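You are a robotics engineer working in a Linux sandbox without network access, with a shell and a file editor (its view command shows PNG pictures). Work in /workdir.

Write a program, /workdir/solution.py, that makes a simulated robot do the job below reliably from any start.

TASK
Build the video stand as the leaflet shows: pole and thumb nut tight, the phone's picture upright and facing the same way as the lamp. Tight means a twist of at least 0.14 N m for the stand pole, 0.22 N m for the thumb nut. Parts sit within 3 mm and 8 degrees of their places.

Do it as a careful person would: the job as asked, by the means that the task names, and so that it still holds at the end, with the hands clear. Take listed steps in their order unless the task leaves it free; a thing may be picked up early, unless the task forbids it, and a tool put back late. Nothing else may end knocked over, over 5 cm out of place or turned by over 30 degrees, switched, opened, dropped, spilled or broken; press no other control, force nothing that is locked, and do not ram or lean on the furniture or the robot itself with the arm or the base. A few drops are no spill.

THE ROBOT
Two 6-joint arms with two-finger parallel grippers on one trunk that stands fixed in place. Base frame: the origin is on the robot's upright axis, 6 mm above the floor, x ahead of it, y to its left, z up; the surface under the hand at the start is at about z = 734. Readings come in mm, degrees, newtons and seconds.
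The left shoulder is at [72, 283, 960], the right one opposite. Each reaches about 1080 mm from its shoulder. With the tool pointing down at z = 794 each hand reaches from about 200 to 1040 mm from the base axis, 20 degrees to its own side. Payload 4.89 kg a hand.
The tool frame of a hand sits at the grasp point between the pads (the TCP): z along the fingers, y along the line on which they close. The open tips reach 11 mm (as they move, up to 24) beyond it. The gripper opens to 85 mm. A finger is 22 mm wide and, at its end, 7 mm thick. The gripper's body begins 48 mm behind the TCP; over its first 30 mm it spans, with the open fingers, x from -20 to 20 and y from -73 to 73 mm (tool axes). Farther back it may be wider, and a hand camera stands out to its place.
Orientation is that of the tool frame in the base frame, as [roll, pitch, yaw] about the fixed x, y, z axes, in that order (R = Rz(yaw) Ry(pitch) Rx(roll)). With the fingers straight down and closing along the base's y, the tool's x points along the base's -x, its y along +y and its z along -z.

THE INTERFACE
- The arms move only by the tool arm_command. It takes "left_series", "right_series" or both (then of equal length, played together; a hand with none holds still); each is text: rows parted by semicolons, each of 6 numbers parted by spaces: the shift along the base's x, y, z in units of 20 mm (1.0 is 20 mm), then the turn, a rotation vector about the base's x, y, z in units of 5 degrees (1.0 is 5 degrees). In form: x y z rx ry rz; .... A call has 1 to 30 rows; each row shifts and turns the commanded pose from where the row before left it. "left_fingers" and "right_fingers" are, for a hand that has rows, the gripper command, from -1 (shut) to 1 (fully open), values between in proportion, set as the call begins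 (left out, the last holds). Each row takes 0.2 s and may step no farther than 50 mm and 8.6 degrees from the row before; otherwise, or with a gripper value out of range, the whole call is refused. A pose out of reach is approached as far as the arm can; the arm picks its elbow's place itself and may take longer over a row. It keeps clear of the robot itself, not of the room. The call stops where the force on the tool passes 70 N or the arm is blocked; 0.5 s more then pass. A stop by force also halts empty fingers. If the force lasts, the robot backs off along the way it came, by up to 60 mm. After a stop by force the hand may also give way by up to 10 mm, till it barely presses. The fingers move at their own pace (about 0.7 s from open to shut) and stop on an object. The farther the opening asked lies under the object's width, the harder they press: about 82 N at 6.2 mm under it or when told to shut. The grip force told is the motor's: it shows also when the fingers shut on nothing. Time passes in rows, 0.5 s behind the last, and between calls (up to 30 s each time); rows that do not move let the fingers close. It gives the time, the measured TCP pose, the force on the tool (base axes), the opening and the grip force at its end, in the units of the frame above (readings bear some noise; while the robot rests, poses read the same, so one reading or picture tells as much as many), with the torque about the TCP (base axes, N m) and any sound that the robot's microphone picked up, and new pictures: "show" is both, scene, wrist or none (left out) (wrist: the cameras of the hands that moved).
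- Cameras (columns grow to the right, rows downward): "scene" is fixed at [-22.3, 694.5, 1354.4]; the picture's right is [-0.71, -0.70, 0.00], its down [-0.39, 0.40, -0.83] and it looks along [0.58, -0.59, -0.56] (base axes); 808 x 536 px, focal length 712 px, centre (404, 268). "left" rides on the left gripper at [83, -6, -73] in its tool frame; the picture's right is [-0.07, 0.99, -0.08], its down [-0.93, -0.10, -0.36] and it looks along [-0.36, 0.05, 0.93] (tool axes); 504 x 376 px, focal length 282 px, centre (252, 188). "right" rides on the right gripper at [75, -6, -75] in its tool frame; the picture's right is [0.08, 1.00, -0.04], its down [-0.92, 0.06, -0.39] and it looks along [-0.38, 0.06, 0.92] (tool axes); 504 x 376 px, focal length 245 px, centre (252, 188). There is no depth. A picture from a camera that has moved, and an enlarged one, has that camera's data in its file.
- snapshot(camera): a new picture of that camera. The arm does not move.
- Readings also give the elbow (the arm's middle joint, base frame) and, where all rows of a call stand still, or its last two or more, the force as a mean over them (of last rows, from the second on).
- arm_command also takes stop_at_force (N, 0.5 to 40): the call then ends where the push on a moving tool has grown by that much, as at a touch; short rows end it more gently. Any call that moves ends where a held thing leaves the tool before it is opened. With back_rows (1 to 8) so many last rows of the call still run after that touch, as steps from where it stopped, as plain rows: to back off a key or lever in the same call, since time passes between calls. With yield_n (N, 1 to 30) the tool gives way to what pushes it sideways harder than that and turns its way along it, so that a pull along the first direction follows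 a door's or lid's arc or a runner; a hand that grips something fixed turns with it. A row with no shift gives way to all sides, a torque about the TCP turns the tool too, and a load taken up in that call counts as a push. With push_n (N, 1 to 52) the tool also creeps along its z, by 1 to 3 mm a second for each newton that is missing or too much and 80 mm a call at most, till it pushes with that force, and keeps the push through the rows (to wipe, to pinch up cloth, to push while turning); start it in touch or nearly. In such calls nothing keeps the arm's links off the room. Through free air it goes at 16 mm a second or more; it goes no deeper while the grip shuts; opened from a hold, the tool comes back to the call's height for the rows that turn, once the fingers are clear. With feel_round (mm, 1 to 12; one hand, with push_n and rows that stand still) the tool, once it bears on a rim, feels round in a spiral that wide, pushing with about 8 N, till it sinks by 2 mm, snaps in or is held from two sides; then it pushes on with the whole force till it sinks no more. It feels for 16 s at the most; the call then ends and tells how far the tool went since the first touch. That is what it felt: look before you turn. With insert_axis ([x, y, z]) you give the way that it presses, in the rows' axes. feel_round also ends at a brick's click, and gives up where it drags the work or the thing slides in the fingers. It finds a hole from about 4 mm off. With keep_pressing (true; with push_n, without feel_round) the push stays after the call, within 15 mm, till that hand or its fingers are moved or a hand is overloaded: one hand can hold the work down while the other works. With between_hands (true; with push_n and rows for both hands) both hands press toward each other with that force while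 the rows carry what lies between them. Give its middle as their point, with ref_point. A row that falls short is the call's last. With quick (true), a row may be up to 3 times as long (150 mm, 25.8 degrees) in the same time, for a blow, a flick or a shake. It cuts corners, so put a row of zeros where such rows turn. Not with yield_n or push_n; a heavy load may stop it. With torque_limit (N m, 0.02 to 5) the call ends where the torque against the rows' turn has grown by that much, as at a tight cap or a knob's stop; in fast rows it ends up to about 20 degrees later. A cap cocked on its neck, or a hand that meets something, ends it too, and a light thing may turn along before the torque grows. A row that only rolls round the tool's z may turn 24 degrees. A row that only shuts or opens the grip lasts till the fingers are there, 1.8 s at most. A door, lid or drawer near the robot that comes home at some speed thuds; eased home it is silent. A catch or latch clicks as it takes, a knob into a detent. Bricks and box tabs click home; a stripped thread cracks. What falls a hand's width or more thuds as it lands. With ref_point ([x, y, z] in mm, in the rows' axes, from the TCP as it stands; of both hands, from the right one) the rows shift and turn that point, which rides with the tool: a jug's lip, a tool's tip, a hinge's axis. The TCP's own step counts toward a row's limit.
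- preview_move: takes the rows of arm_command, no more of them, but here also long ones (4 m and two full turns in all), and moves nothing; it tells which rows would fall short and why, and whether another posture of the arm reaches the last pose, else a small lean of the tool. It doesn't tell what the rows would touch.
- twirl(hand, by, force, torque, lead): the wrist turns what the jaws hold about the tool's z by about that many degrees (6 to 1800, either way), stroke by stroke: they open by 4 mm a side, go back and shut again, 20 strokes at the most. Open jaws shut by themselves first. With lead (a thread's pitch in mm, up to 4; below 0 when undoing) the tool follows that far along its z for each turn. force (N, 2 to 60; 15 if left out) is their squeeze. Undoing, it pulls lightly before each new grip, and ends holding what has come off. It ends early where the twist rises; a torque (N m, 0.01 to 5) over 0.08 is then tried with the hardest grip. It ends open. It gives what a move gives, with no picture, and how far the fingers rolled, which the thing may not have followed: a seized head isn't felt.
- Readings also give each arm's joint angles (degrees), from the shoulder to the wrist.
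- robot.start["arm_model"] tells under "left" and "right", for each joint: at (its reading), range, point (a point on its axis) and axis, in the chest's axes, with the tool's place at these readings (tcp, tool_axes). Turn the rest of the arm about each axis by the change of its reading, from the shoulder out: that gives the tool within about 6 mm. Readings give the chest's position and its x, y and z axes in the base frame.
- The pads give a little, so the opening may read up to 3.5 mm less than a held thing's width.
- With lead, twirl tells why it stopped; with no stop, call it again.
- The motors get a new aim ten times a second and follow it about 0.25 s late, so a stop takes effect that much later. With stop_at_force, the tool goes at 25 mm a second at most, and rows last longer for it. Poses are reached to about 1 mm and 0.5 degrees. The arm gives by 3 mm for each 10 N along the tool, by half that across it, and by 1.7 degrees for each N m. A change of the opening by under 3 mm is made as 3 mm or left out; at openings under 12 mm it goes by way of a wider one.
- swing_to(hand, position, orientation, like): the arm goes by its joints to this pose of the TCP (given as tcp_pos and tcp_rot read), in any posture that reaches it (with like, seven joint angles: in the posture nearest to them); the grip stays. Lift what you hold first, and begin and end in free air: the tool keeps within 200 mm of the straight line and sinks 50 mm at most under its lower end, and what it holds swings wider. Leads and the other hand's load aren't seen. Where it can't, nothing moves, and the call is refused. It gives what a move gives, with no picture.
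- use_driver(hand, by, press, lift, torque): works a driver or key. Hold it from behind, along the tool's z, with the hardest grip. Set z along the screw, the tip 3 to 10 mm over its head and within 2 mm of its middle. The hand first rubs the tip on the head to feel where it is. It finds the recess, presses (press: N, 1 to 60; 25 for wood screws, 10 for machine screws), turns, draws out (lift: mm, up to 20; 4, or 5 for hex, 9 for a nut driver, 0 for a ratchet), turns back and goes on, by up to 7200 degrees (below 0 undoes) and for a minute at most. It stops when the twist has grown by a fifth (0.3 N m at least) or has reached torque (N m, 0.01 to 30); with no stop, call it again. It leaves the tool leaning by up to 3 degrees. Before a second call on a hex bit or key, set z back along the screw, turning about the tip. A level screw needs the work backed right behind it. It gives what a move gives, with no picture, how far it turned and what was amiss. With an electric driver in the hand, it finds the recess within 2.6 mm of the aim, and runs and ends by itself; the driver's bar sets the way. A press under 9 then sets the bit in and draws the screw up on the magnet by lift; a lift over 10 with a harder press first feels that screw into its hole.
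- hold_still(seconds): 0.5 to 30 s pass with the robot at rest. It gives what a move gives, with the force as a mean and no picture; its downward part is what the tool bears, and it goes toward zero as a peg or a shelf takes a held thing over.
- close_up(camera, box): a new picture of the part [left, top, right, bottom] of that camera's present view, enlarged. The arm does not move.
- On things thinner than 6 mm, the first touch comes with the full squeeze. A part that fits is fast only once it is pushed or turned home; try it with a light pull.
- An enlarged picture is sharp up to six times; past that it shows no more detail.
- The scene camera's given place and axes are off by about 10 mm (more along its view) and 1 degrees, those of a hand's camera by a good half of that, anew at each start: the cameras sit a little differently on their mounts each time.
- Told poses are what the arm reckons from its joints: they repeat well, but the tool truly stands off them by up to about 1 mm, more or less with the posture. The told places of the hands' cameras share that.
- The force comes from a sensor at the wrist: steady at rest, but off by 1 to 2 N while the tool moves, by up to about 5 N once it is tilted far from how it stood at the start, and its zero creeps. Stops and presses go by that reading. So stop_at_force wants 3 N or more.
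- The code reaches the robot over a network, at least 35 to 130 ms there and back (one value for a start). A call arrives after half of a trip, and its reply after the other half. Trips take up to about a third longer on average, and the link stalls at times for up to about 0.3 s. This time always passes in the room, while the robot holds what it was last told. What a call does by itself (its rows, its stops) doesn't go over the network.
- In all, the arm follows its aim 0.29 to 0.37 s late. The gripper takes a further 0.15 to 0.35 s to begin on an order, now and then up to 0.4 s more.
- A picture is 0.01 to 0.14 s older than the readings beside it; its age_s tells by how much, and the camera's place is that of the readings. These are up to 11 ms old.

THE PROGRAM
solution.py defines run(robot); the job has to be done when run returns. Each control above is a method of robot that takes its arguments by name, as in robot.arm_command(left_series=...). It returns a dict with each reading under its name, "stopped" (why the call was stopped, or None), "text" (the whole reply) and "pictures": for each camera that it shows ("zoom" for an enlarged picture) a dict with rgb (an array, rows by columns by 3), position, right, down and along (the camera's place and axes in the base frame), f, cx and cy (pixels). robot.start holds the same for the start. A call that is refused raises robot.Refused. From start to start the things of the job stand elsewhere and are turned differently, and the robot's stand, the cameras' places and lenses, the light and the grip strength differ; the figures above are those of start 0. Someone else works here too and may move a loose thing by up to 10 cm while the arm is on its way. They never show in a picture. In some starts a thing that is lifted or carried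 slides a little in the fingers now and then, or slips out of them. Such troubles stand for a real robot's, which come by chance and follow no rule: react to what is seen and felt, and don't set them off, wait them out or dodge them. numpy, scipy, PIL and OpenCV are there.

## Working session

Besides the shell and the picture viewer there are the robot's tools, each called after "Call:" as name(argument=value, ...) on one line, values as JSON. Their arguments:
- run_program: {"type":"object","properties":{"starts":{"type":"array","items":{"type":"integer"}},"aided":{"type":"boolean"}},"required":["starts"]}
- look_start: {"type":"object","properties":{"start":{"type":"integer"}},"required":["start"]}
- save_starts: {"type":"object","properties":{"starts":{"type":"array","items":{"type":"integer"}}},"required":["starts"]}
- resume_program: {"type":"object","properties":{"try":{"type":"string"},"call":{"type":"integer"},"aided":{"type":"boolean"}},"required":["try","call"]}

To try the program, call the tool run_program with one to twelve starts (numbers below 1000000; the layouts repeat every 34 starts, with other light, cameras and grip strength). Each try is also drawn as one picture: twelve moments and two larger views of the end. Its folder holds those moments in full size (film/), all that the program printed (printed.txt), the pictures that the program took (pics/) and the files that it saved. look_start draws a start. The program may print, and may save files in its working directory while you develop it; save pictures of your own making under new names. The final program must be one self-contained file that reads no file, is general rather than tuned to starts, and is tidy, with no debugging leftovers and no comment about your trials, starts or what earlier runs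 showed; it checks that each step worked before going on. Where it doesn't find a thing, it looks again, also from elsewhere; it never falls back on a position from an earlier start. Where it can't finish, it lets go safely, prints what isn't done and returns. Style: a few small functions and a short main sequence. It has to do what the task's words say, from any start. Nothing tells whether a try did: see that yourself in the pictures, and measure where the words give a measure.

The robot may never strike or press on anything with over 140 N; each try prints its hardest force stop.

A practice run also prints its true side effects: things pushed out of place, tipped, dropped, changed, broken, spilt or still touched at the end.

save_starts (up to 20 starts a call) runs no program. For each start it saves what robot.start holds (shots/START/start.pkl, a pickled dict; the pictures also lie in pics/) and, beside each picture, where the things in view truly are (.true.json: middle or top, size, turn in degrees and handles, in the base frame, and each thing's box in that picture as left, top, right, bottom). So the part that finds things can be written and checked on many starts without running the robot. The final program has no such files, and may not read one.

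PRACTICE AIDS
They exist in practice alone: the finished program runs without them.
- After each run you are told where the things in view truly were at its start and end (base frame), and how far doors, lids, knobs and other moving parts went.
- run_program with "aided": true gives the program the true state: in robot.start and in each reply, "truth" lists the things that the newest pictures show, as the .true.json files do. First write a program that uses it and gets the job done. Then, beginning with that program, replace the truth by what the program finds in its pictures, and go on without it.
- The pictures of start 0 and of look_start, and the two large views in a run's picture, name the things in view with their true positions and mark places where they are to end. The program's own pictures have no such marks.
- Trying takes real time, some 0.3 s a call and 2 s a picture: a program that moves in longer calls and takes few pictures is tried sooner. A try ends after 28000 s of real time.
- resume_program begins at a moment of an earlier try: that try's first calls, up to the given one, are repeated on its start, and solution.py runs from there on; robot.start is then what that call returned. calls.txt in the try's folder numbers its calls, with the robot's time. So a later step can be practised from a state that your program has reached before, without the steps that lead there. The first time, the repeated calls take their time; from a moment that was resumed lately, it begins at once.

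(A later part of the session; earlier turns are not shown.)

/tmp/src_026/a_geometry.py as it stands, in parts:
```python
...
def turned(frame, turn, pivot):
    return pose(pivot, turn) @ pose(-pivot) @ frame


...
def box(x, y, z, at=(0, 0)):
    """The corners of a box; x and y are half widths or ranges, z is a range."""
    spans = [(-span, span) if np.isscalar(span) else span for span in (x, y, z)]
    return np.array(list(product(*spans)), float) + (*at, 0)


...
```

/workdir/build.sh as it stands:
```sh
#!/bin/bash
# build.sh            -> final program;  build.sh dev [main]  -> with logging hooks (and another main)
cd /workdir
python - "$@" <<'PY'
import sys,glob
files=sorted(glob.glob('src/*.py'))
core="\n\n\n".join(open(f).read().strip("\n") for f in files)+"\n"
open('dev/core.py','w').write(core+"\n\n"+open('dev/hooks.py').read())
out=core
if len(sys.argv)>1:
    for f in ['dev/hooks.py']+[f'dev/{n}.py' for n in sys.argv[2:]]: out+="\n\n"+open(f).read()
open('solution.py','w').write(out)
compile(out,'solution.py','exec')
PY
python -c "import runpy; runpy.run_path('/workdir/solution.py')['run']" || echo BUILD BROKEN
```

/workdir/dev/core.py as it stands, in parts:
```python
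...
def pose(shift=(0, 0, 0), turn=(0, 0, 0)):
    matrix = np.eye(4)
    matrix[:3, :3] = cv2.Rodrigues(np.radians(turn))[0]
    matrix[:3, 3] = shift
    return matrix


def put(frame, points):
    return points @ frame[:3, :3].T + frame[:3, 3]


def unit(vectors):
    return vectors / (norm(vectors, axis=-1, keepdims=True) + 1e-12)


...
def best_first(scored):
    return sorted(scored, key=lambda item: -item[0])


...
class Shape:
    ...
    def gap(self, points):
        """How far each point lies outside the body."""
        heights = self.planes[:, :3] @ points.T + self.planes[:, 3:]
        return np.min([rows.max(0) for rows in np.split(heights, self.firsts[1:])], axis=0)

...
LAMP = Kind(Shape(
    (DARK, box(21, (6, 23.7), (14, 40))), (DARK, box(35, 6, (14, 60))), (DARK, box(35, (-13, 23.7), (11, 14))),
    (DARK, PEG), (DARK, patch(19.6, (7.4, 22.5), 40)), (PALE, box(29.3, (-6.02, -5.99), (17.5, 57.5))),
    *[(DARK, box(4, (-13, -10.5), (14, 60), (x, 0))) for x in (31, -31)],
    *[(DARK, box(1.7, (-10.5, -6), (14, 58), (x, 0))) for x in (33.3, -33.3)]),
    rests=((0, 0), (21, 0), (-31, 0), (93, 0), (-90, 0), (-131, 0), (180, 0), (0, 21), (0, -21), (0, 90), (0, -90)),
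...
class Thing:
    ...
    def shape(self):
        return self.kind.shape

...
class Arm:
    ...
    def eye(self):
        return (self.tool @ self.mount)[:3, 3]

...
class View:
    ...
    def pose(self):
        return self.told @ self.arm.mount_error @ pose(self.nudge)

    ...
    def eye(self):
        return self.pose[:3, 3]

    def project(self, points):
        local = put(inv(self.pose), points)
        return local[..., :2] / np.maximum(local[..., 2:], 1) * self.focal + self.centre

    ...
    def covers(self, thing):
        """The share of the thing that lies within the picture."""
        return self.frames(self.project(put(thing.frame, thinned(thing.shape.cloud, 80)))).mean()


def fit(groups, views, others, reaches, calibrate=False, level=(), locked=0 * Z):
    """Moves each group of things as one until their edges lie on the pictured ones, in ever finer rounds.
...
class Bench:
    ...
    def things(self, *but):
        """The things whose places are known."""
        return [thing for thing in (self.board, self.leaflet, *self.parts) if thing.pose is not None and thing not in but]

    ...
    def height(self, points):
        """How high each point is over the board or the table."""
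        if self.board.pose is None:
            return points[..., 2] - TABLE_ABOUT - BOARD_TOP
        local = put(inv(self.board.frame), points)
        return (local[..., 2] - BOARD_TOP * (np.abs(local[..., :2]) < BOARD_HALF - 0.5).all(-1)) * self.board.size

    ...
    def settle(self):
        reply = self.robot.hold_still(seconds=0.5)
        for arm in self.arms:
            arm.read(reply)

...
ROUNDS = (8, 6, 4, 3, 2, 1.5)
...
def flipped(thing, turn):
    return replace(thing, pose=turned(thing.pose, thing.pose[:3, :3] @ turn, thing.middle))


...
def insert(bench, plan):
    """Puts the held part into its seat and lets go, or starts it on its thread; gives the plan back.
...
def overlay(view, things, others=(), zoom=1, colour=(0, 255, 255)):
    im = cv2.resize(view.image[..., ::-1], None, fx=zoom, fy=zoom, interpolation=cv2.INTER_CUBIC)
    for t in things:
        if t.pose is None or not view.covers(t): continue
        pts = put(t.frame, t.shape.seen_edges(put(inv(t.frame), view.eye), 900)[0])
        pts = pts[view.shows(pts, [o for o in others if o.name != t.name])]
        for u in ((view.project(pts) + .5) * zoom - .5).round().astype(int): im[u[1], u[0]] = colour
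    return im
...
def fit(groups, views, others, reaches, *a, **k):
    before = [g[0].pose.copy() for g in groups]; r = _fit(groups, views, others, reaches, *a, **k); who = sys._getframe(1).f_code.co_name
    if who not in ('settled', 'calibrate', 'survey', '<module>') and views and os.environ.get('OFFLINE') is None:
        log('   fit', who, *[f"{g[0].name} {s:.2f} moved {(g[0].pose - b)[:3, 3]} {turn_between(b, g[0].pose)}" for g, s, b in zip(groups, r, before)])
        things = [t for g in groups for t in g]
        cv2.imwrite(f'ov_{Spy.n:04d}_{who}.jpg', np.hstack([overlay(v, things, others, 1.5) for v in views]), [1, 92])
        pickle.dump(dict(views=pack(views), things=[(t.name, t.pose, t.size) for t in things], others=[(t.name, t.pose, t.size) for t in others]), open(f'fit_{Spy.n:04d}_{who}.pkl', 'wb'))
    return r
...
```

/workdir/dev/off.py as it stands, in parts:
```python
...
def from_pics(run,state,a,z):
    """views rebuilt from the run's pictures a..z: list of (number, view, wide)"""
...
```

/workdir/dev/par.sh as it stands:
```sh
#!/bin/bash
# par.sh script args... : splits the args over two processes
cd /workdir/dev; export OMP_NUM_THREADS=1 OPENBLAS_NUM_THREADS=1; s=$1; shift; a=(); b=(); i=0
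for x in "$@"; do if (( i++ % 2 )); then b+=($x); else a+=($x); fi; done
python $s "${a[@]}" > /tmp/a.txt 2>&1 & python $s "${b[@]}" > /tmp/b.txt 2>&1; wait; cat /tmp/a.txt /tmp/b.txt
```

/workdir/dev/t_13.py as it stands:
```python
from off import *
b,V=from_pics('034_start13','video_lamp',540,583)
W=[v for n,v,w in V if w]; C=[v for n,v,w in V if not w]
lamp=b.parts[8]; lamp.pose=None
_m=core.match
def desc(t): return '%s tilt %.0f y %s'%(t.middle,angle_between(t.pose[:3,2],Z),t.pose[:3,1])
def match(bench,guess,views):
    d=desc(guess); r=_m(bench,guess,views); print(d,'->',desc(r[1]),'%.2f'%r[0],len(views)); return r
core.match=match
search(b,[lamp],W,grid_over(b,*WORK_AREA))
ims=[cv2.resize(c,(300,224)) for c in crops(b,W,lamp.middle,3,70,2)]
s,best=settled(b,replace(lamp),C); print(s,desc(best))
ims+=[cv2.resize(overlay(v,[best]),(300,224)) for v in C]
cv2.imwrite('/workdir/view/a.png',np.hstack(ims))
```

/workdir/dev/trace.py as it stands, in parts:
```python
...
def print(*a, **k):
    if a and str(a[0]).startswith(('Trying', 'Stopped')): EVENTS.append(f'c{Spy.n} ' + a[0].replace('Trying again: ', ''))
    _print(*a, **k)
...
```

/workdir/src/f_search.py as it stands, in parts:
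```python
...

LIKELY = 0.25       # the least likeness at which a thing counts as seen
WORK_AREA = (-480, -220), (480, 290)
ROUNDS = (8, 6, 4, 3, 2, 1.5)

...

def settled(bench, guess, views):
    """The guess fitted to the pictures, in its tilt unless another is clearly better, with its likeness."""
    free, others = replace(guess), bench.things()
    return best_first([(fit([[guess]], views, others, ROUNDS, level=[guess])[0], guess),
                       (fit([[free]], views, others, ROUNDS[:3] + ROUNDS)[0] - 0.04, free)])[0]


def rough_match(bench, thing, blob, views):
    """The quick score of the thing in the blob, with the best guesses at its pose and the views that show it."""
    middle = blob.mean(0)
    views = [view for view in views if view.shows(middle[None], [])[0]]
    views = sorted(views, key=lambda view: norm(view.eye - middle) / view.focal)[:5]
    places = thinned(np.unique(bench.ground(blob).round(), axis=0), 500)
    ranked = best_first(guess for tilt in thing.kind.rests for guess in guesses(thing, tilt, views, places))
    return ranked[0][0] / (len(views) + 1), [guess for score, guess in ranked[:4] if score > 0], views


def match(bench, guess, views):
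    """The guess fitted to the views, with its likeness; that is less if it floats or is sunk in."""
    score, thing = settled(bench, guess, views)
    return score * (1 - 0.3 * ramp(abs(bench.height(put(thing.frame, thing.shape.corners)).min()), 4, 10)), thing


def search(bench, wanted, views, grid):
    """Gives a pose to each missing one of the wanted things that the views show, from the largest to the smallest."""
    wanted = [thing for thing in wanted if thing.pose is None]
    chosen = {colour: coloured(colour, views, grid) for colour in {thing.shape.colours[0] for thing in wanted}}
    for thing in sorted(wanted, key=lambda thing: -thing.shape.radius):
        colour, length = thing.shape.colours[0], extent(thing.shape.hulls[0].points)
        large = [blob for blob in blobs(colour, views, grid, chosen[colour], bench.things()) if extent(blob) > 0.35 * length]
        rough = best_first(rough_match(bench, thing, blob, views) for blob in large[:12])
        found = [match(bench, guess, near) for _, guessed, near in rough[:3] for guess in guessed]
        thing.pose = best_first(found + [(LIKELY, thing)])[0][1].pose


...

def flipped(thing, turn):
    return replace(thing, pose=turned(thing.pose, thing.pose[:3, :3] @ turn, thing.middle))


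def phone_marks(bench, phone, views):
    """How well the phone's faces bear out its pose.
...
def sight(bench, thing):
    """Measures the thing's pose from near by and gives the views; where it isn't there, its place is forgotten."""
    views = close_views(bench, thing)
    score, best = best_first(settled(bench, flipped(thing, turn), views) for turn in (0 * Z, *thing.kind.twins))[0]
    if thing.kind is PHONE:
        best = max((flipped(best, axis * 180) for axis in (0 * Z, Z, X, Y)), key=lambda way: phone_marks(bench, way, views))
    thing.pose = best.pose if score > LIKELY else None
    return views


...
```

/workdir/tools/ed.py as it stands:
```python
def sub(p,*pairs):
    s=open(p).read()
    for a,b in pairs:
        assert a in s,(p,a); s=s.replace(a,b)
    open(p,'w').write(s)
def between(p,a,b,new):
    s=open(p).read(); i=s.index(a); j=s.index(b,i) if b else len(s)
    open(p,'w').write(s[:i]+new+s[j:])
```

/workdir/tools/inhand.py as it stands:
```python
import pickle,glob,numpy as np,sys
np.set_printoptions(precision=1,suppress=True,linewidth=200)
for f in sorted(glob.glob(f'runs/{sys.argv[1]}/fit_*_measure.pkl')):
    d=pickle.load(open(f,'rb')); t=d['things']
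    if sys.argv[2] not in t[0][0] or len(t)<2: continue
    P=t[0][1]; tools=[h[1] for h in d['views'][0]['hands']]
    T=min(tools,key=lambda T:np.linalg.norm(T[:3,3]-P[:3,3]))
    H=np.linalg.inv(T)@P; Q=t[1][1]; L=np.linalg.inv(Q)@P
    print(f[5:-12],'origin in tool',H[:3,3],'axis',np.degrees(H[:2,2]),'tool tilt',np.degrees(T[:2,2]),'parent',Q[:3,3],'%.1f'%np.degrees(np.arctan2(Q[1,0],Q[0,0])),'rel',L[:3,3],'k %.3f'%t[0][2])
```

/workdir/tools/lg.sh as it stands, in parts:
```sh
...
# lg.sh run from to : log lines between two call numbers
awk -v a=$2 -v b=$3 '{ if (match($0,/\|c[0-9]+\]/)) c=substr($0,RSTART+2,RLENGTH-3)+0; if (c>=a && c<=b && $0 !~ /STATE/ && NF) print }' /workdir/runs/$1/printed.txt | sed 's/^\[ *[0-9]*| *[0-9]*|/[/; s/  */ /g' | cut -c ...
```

View /workdir/view/a.png

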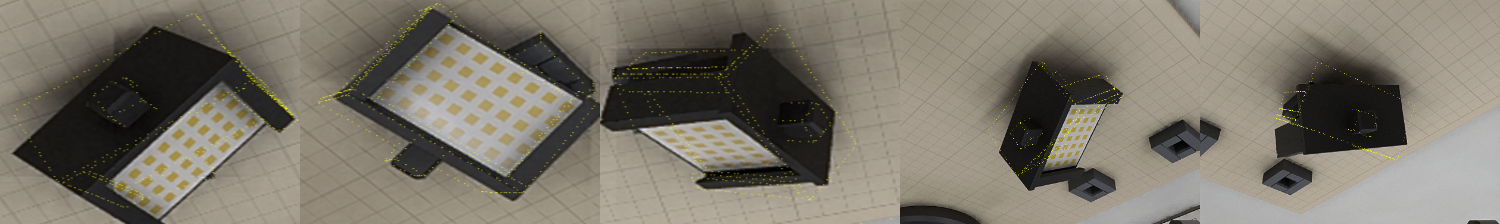

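```bash
cd /workdir/dev && cat >> t_13.py <<'EOF'
def hop(score,thing,views,angle=25):
    for r in range(3):
        t0=time.time(); tries=[flipped(thing,axis*angle) for axis in (X,-X,Y,-Y,Z,-Z)]
        res=[(fit([[t]],views,b.things(),(12,10)+ROUNDS[:3]+ROUNDS)[0],t) for t in tries]
        print(np.round([r[0]*100 for r in res]),'%.1fs'%(time.time()-t0))
        score,thing=best_first(res+[(score,thing)])[0]; print(' ',round(score,2),desc(thing),'down in part',-thing.pose[2,:3]*100, b.height(put(thing.frame,thing.shape.corners)).min())
    return thing
t=hop(s,best,C); t2=hop(0.27,replace(lamp),[v for v in W if v.covers(lamp)])
cv2.imwrite('/workdir/view/a.png',np.hstack([overlay(v,[t]) for v in C]))
from scipy.spatial import ConvexHull
H=ConvexHull(LAMP.shape.corners); print(np.unique((H.equations[:,:3]*100).round(),axis=0).tolist())
EOF
python t_13.py | tail -13; grep -n "^ROUND\b" ../src/*.py
```

```text
[13. 13. 13. 16. 11. 42.] 0.6s
  0.42 [502.2 228.5 780.3] tilt 118 y [-0.3 -0.5 -0.8] down in part [-34.   81.1  47.6] 1.0113757853592684
[42. 18. 23. 42. 17. 13.] 0.7s
  0.42 [502.2 228.5 780.3] tilt 118 y [-0.3 -0.5 -0.8] down in part [-33.9  81.1  47.6] 1.0056763287524702
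[42. 18. 23. 43. 16. 13.] 0.6s
  0.43 [502.2 228.5 780.3] tilt 118 y [-0.3 -0.5 -0.8] down in part [-34.   81.1  47.6] 1.0004979059698345
[29. 25. 23. 22. 22. 50.] 1.5s
  0.5 [502.2 228.1 779.4] tilt 117 y [-0.3 -0.5 -0.8] down in part [-33.3  82.6  45.6] 0.2530680097509907
[50. 49. 50. 50. 21. 23.] 1.3s
  0.5 [502.2 228.1 779.4] tilt 117 y [-0.3 -0.5 -0.8] down in part [-33.3  82.6  45.5] 0.2033536465019011
[50. 49. 49. 50. 21. 23.] 1.5s
  0.5 [502.2 228.1 779.4] tilt 117 y [-0.3 -0.5 -0.8] down in part [-33.3  82.6  45.5] 0.2033536465019011
[[-100.0, -0.0, -0.0], [-55.0, 78.0, 30.0], [-35.0, -0.0, -94.0], [0.0, -100.0, -0.0], [0.0, -84.0, -54.0], [-0.0, 0.0, -100.0], [-0.0, -0.0, 100.0], [0.0, 53.0, -85.0], [-0.0, 75.0, 66.0], [-0.0, 100.0, 0.0], [35.0, 0.0, -94.0], [55.0, 78.0, 30.0], [100.0, -0.0, -0.0]]
../src/b_parts.py:5:ROUND = 15      # the step in which a round part's turn about its own axis is tried
```

View /workdir/view/a.png

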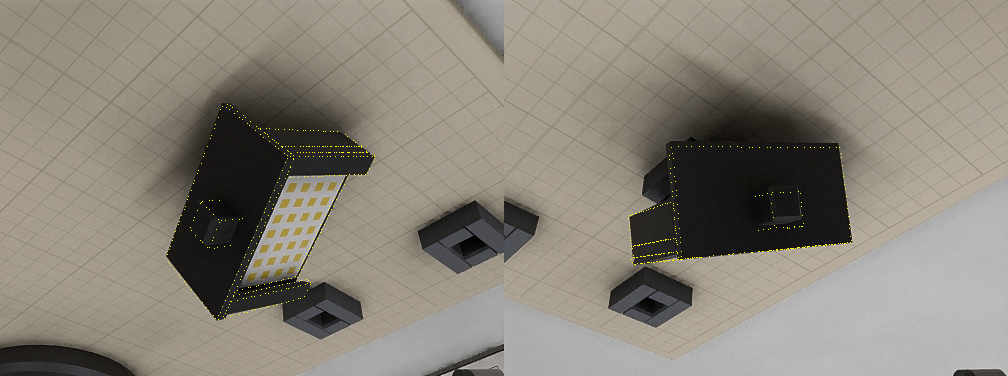

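```bash
cd /workdir && python - <<'EOF'
import sys; sys.path.insert(0,'tools')
from ed import *
sub('src/f_search.py',
('''LIKELY = 0.25       # the least likeness at which a thing counts as seen
''','''LIKELY = 0.25       # the least likeness at which a thing counts as seen
SURE = 0.38         # the likeness from which no better pose is sought
'''),
('''def rough_match(''','''def bettered(settle, score, thing):
    """A poor match, settled anew from poses that are turned off it: what has fallen may lean anyhow."""
    first, axes = (score, thing), np.r_[np.eye(3), -np.eye(3)]
    for turns in axes * 25, box(20, 20, (-20, 20)), axes * 25:
        if score < SURE:
            score, thing = best_first([(score, thing)] + [settle(flipped(thing, turn)) for turn in turns])[0]
    return (score, thing) if score > max(first[0], LIKELY) + 0.05 else first


def rough_match('''),
('''        found = [match(bench, guess, near) for _, guessed, near in rough[:3] for guess in guessed]
        thing.pose = best_first(found + [(LIKELY, thing)])[0][1].pose
''','''        if found := [(*match(bench, near, guess), near) for _, guessed, near in rough[:3] for guess in guessed]:
            score, best, near = best_first(found)[0]
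            score, best = bettered(partial(match, bench, near), score, best)
            thing.pose = best.pose if score > LIKELY else None
'''),
('def settled(bench, guess, views)','def settled(bench, views, guess)'),
('def match(bench, guess, views)','def match(bench, views, guess)'),
('settled(bench, guess, views)','settled(bench, views, guess)'),
('''    score, best = best_first(settled(bench, flipped(thing, turn), views) for turn in (0 * Z, *thing.kind.twins))[0]
''','''    settle = partial(settled, bench, views)
    score, best = bettered(settle, *settle(thing))
    score, best = best_first([(score, best)] + [settle(flipped(best, turn)) for turn in thing.kind.twins])[0]
'''),
('''def flipped(thing, turn):
    return replace(thing, pose=turned(thing.pose, thing.pose[:3, :3] @ turn, thing.middle))


''',''),
('''def settled(''','''def flipped(thing, turn):
    return replace(thing, pose=turned(thing.pose, thing.pose[:3, :3] @ turn, thing.middle))


def settled('''),
('''    free, others = replace(guess), bench.things()
    return best_first([(fit([[guess]], views, others, ROUNDS, level=[guess])[0], guess),''','''    kept, free, others = replace(guess), replace(guess), bench.things()
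    return best_first([(fit([[kept]], views, others, ROUNDS, level=[kept])[0], kept),'''))
EOF
grep -n "def box" -A6 src/a_geometry.py; grep -n "def best_first" -A3 src/a_geometry.py; grep -n "twins" src/b_parts.py | cut -c1-150; grep -n "settled\|match(" dev/hooks.py dev/trace.py dev/mc.py dev/fake.py; ./build.sh dev trace; sed -n 70,78p dev/hooks.py | cut -c1-330
```

```text
98:def box(x, y, z, at=(0, 0)):
99-    """The corners of a box; x and y are half widths or ranges, z is a range."""
100-    spans = [(-span, span) if np.isscalar(span) else span for span in (x, y, z)]
101-    return np.array(list(product(*spans)), float) + (*at, 0)
102-
103-
104-def rod(*rings, at=(0, 0)):
82:def best_first(scored):
83-    return sorted(scored, key=lambda item: -item[0])
84-
85-
30:    twins: tuple = ()           # turns about its middle after which it looks much the same
64:    (Grip((0, 0, 10), 31, ALL_ROUND, (5, 3, 1), squeeze=31),), depth=10, torque=0.22, twins=(X * 180,))
74:    (Grip((0, 0, 25), 28, ALL_ROUND, (9, 5, 2)),), depth=11, twins=(Z * 22, Z * 45, Z * 68))
99:    depth=14, twins=(Z * 180,))
dev/hooks.py:73:    if who not in ('settled', 'calibrate', 'survey', '<module>') and views and os.environ.get('OFFLINE') is None:
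_fit = fit; SHOT = [0]
def fit(groups, views, others, reaches, *a, **k):
    before = [g[0].pose.copy() for g in groups]; r = _fit(groups, views, others, reaches, *a, **k); who = sys._getframe(1).f_code.co_name
    if who not in ('settled', 'calibrate', 'survey', '<module>') and views and os.environ.get('OFFLINE') is None:
        log('   fit', who, *[f"{g[0].name} {s:.2f} moved {(g[0].pose - b)[:3, 3]} {turn_between(b, g[0].pose)}" for g, s, b in zip(groups, r, before)])
        things = [t for g in groups for t in g]
        cv2.imwrite(f'ov_{Spy.n:04d}_{who}.jpg', np.hstack([overlay(v, things, others, 1.5) for v in views]), [1, 92])
        pickle.dump(dict(views=pack(views), things=[(t.name, t.pose, t.size) for t in things], others=[(t.name, t.pose, t.size) for t in others]), open(f'fit_{Spy.n:04d}_{who}.pkl', 'wb'))
    return r
```

```bash
cd /workdir && python - <<'EOF'
import sys; sys.path.insert(0,'tools')
from ed import *
sub('src/f_search.py',('''    score, best = bettered(settle, *settle(thing))
    score, best = best_first([(score, best)] + [settle(flipped(best, turn)) for turn in thing.kind.twins])[0]
''','''    score, best = bettered(settle, *best_first(settle(flipped(thing, turn)) for turn in (0 * Z, *thing.kind.twins))[0])
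'''))
EOF
./build.sh dev trace; cat > dev/t_hop.py <<'EOF'
from off import *
rng=np.random.default_rng(0)
for run in sys.argv[1:]:
    b,V=from_pics(run,'survey',70,900); V=[v for n,v,w in V if not w]; print(run)
    for p in b.parts[1:]:
        C=[v for v in V if norm(v.project(p.middle)-np.array(v.image.shape[1::-1])/2)<12 and 150<norm(v.eye-p.middle)<420][:2]
        if len(C)<2: continue
        for v in C: v.grain=norm(v.eye-p.middle)/v.focal
        settle=partial(settled,b,C); s0,ref=settle(p); s1,r1=bettered(settle,s0,ref); out=[]
        def err(t): return np.percentile(np.abs(ref.shape.gap(put(inv(ref.frame)@t.frame,ref.shape.corners))),90)
        for a in 20,30,40,50:
            g=flipped(ref,unit(rng.normal(size=3))*a); g.pose=pose(rng.normal(size=3)*2.5)@g.pose
            s,t=settle(g); s2,t2=bettered(settle,s,t)
            out.append('%d%s>%d%s'%(100*s,'+-'[int(err(t)>2.5)],100*s2,'+-'[int(err(t2)>2.5)]))
        fp=[]
        for d in X,Y,-X:
            g=replace(ref,pose=pose(d*(p.shape.radius+12))@ref.pose); s,t=settle(g); s2,t2=bettered(settle,s,t); fp.append('%d>%d%s'%(100*s,100*s2,'+'*int(err(t2)<2.5)))
        print('  %-8s %d>%d'%(p.name[-8:],100*s0,100*s1),'MOVED'*int(err(r1)>2.5),'|',*out,'| off:',*fp,flush=True)
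EOF
timeout 570 dev/par.sh t_hop.py 034_start14 034_start17
```

```text
034_start14
  and pole 52>52  | 48+>48+ 49+>49+ 48+>48+ 12->52+ | off: 8>8 0>0 5>5
  ross bar 56>56  | 18->18- 25->52+ 14->39- 14->14- | off: 2>2 3>3 4>4
  humb nut 69>69  | 65+>65+ 66+>66+ 66+>66+ 25->65+ | off: 0>0 0>0 0>0
  's riser 61>61  | 57+>57+ 57+>57+ 15->57+ 20->57+ | off: 1>1 0>0 0>0
  's riser 56>56  | 52+>52+ 14->51+ 16->52+ 22->51+ | off: 0>0 0>0 0>0
  e cradle 52>52  | 20->48+ 14->48+ 8->8- 16->48+ | off: 0>0 0>0 0>0
  e holder 57>57  | 54+>54+ 54+>54+ 51+>51+ 54+>54+ | off: 1>1 0>0 0>0
  deo lamp 46>46  | 20->30- 15->42+ 7->7- 10->10- | off: 1>1 2>2 1>1
  crophone 76>76  | 27->39- 72+>72+ 22->71+ 19->72+ | off: 7>7 0>0 8>8
  diffuser 57>57  | 57+>57+ 57+>57+ 4->57+ 4->4- | off: 0>0 0>0 0>0
   battery 58>58  | 54+>54+ 54+>54+ 1->54+ 6->54+ | off: 0>0 0>0 0>0
  ndscreen 28>28  | 24+>24+ 24+>24+ 25+>25+ 25+>25+ | off: 0>0 0>0 0>0
  mo phone 66>66  | 62+>62+ 62+>62+ 4->62+ 10->62+ | off: 1>1 2>2 0>0
034_start17
  and pole 63>63  | 59+>59+ 59+>59+ 11->60+ 17->60+ | off: 2>2 1>1 12>12
  ross bar 63>63  | 23->43- 26->41- 8->8- 13->13- | off: 3>3 0>0 6>6
  humb nut 76>76  | 72+>72+ 72+>72+ 36->72+ 25->72+ | off: 8>39 0>0 2>2
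  's riser 71>71  | 67+>67+ 67+>67+ 15->67+ 22->67+ | off: 0>0 0>0 0>0
  's riser 45>45  | 41+>41+ 23->44+ 13->41+ 17->43+ | off: 1>1 0>0 0>0
  e cradle 59>59  | 33->33- 15->39- 11->11- 13->39- | off: 2>2 1>1 1>1
  e holder 58>58  | 55+>55+ 56+>56+ 56+>56+ 57+>57+ | off: 0>0 2>2 0>0
  deo lamp 48>48  | 41+>41+ 19->44+ 7->44+ 10->44+ | off: 3>3 1>1 4>4
  crophone 66>66  | 42+>42+ 62+>62+ 13->63+ 15->63+ | off: 7>7 1>1 8>8
   battery 54>54  | 19->54+ 51+>51+ 7->51+ 2->51+ | off: 0>0 0>0 0>0
  ndscreen 41>41  | 37+>37+ 37+>37+ 36+>36+ 37+>37+ | off: 0>0 0>0 0>0
  mo phone 73>73  | 70+>70+ 31->70+ 5->56- 2->2- | off: 0>0 8>8 0>0
```

```bash
cd /workdir && python - <<'EOF'
import sys; sys.path.insert(0,'tools')
from ed import *
between('src/f_search.py','def bettered(','def rough_match','''def bettered(settle, score, thing):
    """A poor match, settled anew from poses round about it, since what has fallen may lean anyhow."""
    best = score, thing
    for angle in (25, 42, 16) if score < SURE else ():
        axes, last = (X, Y, Z, -X, -Y, -Z), best[1]
        guessed = [flipped(last, turn) for turn in (*np.multiply(axes, angle), *thing.kind.twins)]
        guessed += [replace(last, pose=last.pose @ pose(12 * axis)) for axis in axes]
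        best = best_first([best, *map(settle, guessed)])[0]
    return best if best[0] > max(score, LIKELY) + 0.05 else (score, thing)


''')
EOF
./build.sh dev trace; timeout 575 dev/par.sh t_hop.py 034_start14 034_start17 || cat /tmp/a.txt /tmp/b.txt
```

```text
034_start14
  and pole 52>52  | 48+>48+ 49+>49+ 48+>48+ 12->52+ | off: 8>8 0>0 5>5
  ross bar 56>56  | 18->18- 25->52+ 14->14- 14->14- | off: 2>2 3>3 4>4
  humb nut 69>69  | 65+>65+ 66+>66+ 66+>66+ 25->70+ | off: 0>69+ 0>70+ 0>70+
  's riser 61>61  | 57+>57+ 57+>57+ 15->62+ 20->62+ | off: 1>57+ 0>0 0>0
  's riser 56>56  | 52+>52+ 14->57+ 16->56+ 22->56+ | off: 0>43 0>56+ 0>56+
  e cradle 52>52  | 20->20- 14->48+ 8->48+ 16->48+ | off: 0>0 0>0 0>0
  e holder 57>57  | 54+>54+ 54+>54+ 51+>51+ 54+>54+ | off: 1>59+ 0>58+ 0>59+
  deo lamp 46>46  | 20->42+ 15->42+ 7->36+ 10->42+ | off: 1>1 2>2 1>1
  crophone 76>76  | 27->76+ 72+>72+ 22->76+ 19->76+ | off: 7>34 0>0 8>41
  diffuser 57>57  | 57+>57+ 57+>57+ 4->61+ 4->4- | off: 0>0 0>0 0>0
   battery 58>58  | 54+>54+ 54+>54+ 1->54+ 6->59+ | off: 0>0 0>0 0>0
  ndscreen 28>28  | 24+>24+ 24+>24+ 25+>25+ 25+>25+ | off: 0>0 0>0 0>0
  mo phone 66>66  | 62+>62+ 62+>62+ 4->66+ 10->66+ | off: 1>1 2>2 0>0
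034_start17
  and pole 63>63  | 59+>59+ 59+>59+ 11->64+ 17->64+ | off: 2>2 1>1 12>12
  ross bar 63>63  | 23->36- 26->54+ 8->33- 13->13- | off: 3>3 0>0 6>6
  humb nut 76>76  | 72+>72+ 72+>72+ 36->76+ 25->76+ | off: 8>43 0>76+ 2>76+
  's riser 71>71  | 67+>67+ 67+>67+ 15->71+ 22->71+ | off: 0>71+ 0>0 0>0
  's riser 45>45  | 41+>41+ 23->45+ 13->45+ 17->47+ | off: 1>41+ 0>0 0>41+
  e cradle 59>59  | 33->55+ 15->42- 11->55+ 13->40- | off: 2>2 1>1 1>1
  e holder 58>58  | 55+>55+ 56+>56+ 56+>56+ 57+>57+ | off: 0>0 2>2 0>0
  deo lamp 48>48  | 41+>41+ 19->45+ 7->45+ 10->44+ | off: 3>3 1>1 4>4
  crophone 66>66  | 42+>42+ 62+>62+ 13->66+ 15->67+ | off: 7>7 1>1 8>8
   battery 54>54  | 19->55+ 51+>51+ 7->55+ 2->55+ | off: 0>0 0>0 0>0
  ndscreen 41>41  | 37+>37+ 37+>37+ 36+>42+ 37+>37+ | off: 0>41+ 0>42+ 0>42+
  mo phone 73>73  | 70+>70+ 31->74+ 5->33- 2->33- | off: 0>0 8>8 0>0
```

```bash
cd /workdir && for s in 13 14 15 17 18; do echo == $s; grep "TRUE d foot.*ss bar\|Mz\|  tighten" runs/034_start$s/printed.txt | sed 's/ t0 \[[0-9., ]*\]//g; s/\.0\b//g; s/^\[[ 0-9]*|[ 0-9]*|//; s/ \[[-0-9]*, [-0-9]*, [0-9]\{3\}\]//g; s/ F \[.*open/ open/' | cut -c1-170; done; grep "holder\|lowered" runs/034_start14/printed.txt | grep -v "worth\|fit" | sed -n '/===== microphone holder/,/in its place/p' | cut -c12-150; python tools/inhand.py 034_start14 holder | cut -c12-170
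```

```text
== 13
c139]    TRUE d foot y-72; d pole y67; ss bar y84; mb nut y-60;
c158]    tighten True 0.31 push 18 roll 88 d [ 1.4 -0.4  1.7] open 24.3 44.9
c158]    Mz 11 11 11 13 12 12 14 14 16 16 15 16 15 16 16 33
c159]    TRUE d foot y-72; d pole y52; ss bar y84; mb nut y-60;
c249]    TRUE d foot y-71; d pole y53; ss bar y-153; mb nut y-45;
c268]    tighten False 0.48 push 18 roll 33 d [-0.1 -1.5 -3.8] open 28.5 44.3
c268]    Mz 14 13 16 16 14 10 13 5 5 3 1 -1 -7 -8 -10 4
c269]    TRUE d foot y-71; d pole y53; ss bar y-153; mb nut y-38;
c271]    TRUE d foot y-71; d pole y57; ss bar y-150; mb nut y-49;
c282]    tighten False 0.44 push 26 roll 50 d [ 0.1 -2.5 -2.6] open 28.5 44.8
c282]    Mz 1 13 9 15 16 23 29 28
c283]    TRUE d foot y-71; d pole y53; ss bar y-153; mb nut y-55;
c285]    TRUE d foot y-71; d pole y56; ss bar y-150; mb nut y-56;
c298]    tighten True 0.36 push 16 roll 59 d [-0.4 -2.7  0.9] open 28.5 44.6
c298]    Mz 7 13 15 17 28 34 36 34 35 38
c299]    TRUE d foot y-71; d pole y53; ss bar y-154; mb nut y-64;
== 14
c135]    TRUE d foot y91; d pole y70; ss bar y86; mb nut y-166;
c154]    tighten True 0.31 push 18 roll 20 d [ 0.5 -0.7  2. ] open 24.1 86.4
c154]    Mz 18 19 20 20 21 23 23 25 26 26 25 26 26 25 25 42
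c155]    TRUE d foot y90; d pole y56; ss bar y86; mb nut y-166;
c244]    TRUE d foot y92; d pole y73; ss bar y-30; mb nut y174;
c275]    tighten True 0.48 push 18 roll 32 d [ 0.7 -1.4  2.1] open 27.7 86.9
c275]    Mz 16 17 17 19 19 19 19 20 20 22 23 21 25 24 22 21 23 21 22 29 43 42 48 45 45 47 49 52
c276]    TRUE d foot y91; d pole y56; ss bar y-47; mb nut y147;
== 15
c173]    TRUE d foot y-33; d pole y-5; ss bar y98; mb nut y-123;
c187]    tighten True 0.31 push 18 roll 100 d [0.8 0.1 1.5] open 25.6 41.2
c187]    Mz 12 13 12 14 14 14 13 15 14 13 52
c188]    TRUE d foot y-33; d pole y-16; ss bar y98; mb nut y-123;
c281]    TRUE d foot y-33; d pole y-12; ss bar y-14; mb nut y26;
c326]    tighten True 0.48 push 18 roll 2 d [ 0.6  0.1 -2. ] open 29.5 40.9
c326]    Mz 2 5 3 0 1 -3 -7 -4 -9 7 11 13 15 13 11 14 14 14 14 21 22 22 26 28 29 32 30 32 33 36 35 37 37 40 41 40 43 49 43 48 45 54
c327]    TRUE d foot y-34; d pole y-17; ss bar y-20; mb nut y0;
== 17
c170]    TRUE d foot y-74; d pole y130; ss bar y105; mb nut y116;
c191]    tighten True 0.31 push 18 roll -11 d [-0.2  0.3  1.9] open 24.5 53.6
c191]    Mz 15 15 16 16 17 16 21 19 20 24 23 22 24 24 25 24 25 47
c192]    TRUE d foot y-75; d pole y114; ss bar y105; mb nut y116;
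c282]    TRUE d foot y-77; d pole y125; ss bar y-37; mb nut y48;
c323]    tighten True 0.48 push 18 roll 18 d [ 1.3 -0.9  0.3] open 28.5 53.7
c323]    Mz 16 16 15 17 16 17 19 20 19 19 17 14 13 10 6 -4 1 -12 -9 -4 11 17 20 23 21 20 23 20 21 21 34 39 39 43 42 40 44 50
c324]    TRUE d foot y-78; d pole y111; ss bar y-50; mb nut y27;
== 18
c143]    TRUE d foot y8; d pole y5; ss bar y91; mb nut y-22;
c167]    tighten True 0.31 push 18 roll 115 d [0.6 0.2 2.4] open 24.8 52
c167]    Mz 10 12 13 14 17 18 17 20 19 19 21 19 23 20 23 24 22 23 23 24 44
c168]    TRUE d foot y7; d pole y-15; ss bar y91; mb nut y-22;
c256]    TRUE d foot y7; d pole y-2; ss bar y-69; mb nut y-140;
c303]    tighten True 0.48 push 18 roll 134 d [ 0.7 -0.5  0.1] open 29.2 52.3
c303]    Mz 15 18 19 18 17 20 21 21 17 19 22 23 20 21 24 24 21 22 26 25 25 26 26 29 32 30 30 31 36 35 38 39 38 43 38 47 42 45 46 48 48 49 48 50
c304]    TRUE d foot y6; d pole y-16; ss bar y-83; mb nut y178;
|c391] ===== microphone holder
|c391] STATE microphone_holder
|c397]    sight microphone holder 2 views [ 0.4 -0.3  0.1 -2.8  0. ]
|c398] grasp microphone holder right cost 1.3 w 26.1 lean 0/0 err [ 0.4 -0.3  0.1 -2.8  0. ]
|c418]    lowered 8.0 d [ 0.1 -0.   8. ] F [-0.3, -0.8, 1.5] M [0.09, -0.02, 0.04] open 26.0 84.8
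|c428]    lowered 8.2 d [ 0.4 -0.2  8.2] F [-0.1, -0.3, 1.7] M [0.08, -0.02, 0.04] open 26.0 84.7
|c440]    lowered 8.5 d [0.  0.5 8.5] F [-0.4, -0.3, 1.0] M [0.05, 0.01, 0.04] open 26.0 84.9
|c452]    lowered 8.1 d [0.5 0.2 8.1] F [0.7, -0.2, 1.0] M [0.03, 0.02, 0.02] open 26.0 84.6
|c463]    lowered 8.6 d [ 0.1 -0.8  8.6] F [-0.4, -0.8, 0.9] M [0.01, -0.08, 0.04] open 26.0 84.1
|c475]    lowered 8.4 d [0.8 0.6 8.4] F [-0.1, -0.5, 1.5] M [0.14, -0.05, 0.04] open 26.0 84.5
n: the microphone holder did not go in.
|c476] set_down microphone holder [573.1 -36.9 750.7] tilt 0
|c487]    lowered 0.3 d [0.2 0.4 0.3] F [-0.5, -1.1, 1.7] M [0.16, -0.09, 0.03] open 26.0 84.6
|c503]    sight microphone holder 2 views [ 0.5 -0.7  0.5 -2.6  0. ]
|c503] grasp microphone holder right cost 1.4 w 26.1 lean 0/0 err [ 0.5 -0.7  0.5 -2.6  0. ]
|c520]    lowered 8.2 d [-0.   0.   8.2] F [-0.2, -0.7, 1.2] M [0.08, 0.03, 0.04] open 25.2 84.5
|c529]    lowered -0.2 d [ 0.3  0.  -0.2] F [-0.9, -1.0, 1.0] M [0.15, -0.1, 0.03] open 25.2 83.9
one holder is in its place.
/fit_0416 origin in tool [-0.3  0.2 42.8] axis [ 0.4 -0. ] tool tilt [0.2 0.2] parent [760.  -62.3 823.3] -46.1 rel [-0.4  0.1 63.6] k 0.932
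/fit_0425 origin in tool [-0.6  0.1 43. ] axis [0.4 0. ] tool tilt [-0.2  0.1] parent [759.9 -62.6 823.1] -46.8 rel [ 0.1 -0.  63.3] k 0.932
/fit_0435 origin in tool [-0.8 -0.  42.9] axis [0.3 0. ] tool tilt [-0.4  0.5] parent [760.1 -62.7 822.9] -46.9 rel [-0.9  0.4 62.9] k 0.932
/fit_0447 origin in tool [-0.3 -0.3 42.9] axis [0.3 0. ] tool tilt [-0.3  0. ] parent [760.1 -62.7 823.2] -46.8 rel [-0.2 -0.5 62.6] k 0.932
/fit_0459 origin in tool [-0.6 -0.  42.7] axis [0.4 0. ] tool tilt [-0.3  0. ] parent [760.2 -62.8 823.1] -47.0 rel [-1.  -0.1 62.7] k 0.932
/fit_0470 origin in tool [-0.6 -0.2 43.1] axis [0.3 0. ] tool tilt [-0.4  0.1] parent [760.2 -62.8 822.9] -46.9 rel [-0.7  0.9 63. ] k 0.932
/fit_0517 origin in tool [ 0.3 -0.2 42.7] axis [0.3 0. ] tool tilt [0.1 0.1] parent [759.9 -62.7 823.3] -47.0 rel [-0.1  0.4 62.8] k 0.932
/fit_0527 origin in tool [-0.4  0.  43.1] axis [0.7 0. ] tool tilt [-0.2 -0. ] parent [760.4 -62.5 823.1] -46.8 rel [ 0.1  0.1 63.1] k 0.932
```

```bash
cd /workdir && ls runs/034_start14/pics | grep -c true; for d in runs/02[68]_* runs/03[04]_*; do echo "$(basename $d) $(sed -n '/===== microphone holder/,/in its place/p' $d/printed.txt | awk '/grasp microphone holder (left|right)/{sub(/.*err \[/,""); printf "| yawerr %s ", $4} /fit measure microphone holder.*riser/{s=$0; sub(/\] microphone.s.*/,"",s); n=split(s,a,/[ \[]+/); printf "m%s ", a[n]} /lowered/{s=$0; sub(/.*lowered /,"",s); split(s,a," "); printf "L%s ", a[1]}')"; done; python - <<'EOF'
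import cv2,numpy as np
ims=[cv2.imread(f'/workdir/runs/034_start14/ov_{n}_measure.jpg') for n in ('0416','0527')]
print(ims[0].shape)
cv2.imwrite('/workdir/view/a.png',np.hstack([i[100:460,200:560] for i in ims]+[ims[0][100:460,956:1316]]))
EOF
grep -n "^HOLDER" -A3 src/b_parts.py; grep -n "^PEG" src/b_parts.py
```

```text
0
026_start0 | yawerr 0.7 m-0.8 L-0.6 
026_start1 
026_start21 | yawerr 1.9 m0.1 L-0.4 
026_start33 | yawerr -5.3 m1.2 L-0.7 
026_start9 | yawerr -1.7 m-0.8 L-0.4 
028_start1 | yawerr 0. m-0.4 L-0.6 
028_start10 | yawerr 0.8 m0.2 L7.4 m-0.5 L-0.5 
028_start16 | yawerr -4.5 m-1.6 L-0.3 
028_start21 | yawerr 2.3 m0.1 L-0.3 
028_start3 | yawerr -1.2 m0.3 L-1.0 
030_start11 | yawerr 0.1 m0.3 L-0.6 
030_start12 | yawerr 0.9 | yawerr 0. L1.7 | yawerr -4.7 m-0.1 L-0.4 
030_start5 | yawerr -4.5 m-0.5 L8.1 m-0.6 L8.1 m L8.7 m-0.3 L8.6 m-0.9 L8.5 m0.4 L8.6 L1.1 | yawerr 3.2 m0.5 L8.2 m0.9 L-0.5 
030_start6 | yawerr -0.4 m0.4 L-0.6 
030_start7 | yawerr -1.5 m L-0.5 
034_start13 | yawerr 8.7 m-0. L-0.6 
034_start14 | yawerr -2.8 m0.7 L8.0 m0.9 L8.2 m0.9 L8.5 m1.4 L8.1 m0.3 L8.6 m0.6 L8.4 L0.3 | yawerr -2.6 m-0.3 L8.2 m0.2 L-0.2 
034_start15 | yawerr -5.9 m6.8 L-0.5 
034_start17 | yawerr 5.4 m-2.3 L-0.4 
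034_start18 | yawerr 0. m-0.1 L-1.3 
(564, 1512, 3)
72:HOLDER = Kind(Shape(
73-    (RED, rod((14, 14), (14, 35), (8, 11))), (RED, PEG), (ANY, spot(11.9, 35))), 90, (*ON_ANY_SIDE, (60, 0), (44, 44)),
74-    (Grip((0, 0, 25), 28, ALL_ROUND, (9, 5, 2)),), depth=11, twins=(Z * 22, Z * 45, Z * 68))
75-LAMP = Kind(Shape(
7:PEG = box(5.9, 5.9, (0, 11))
```

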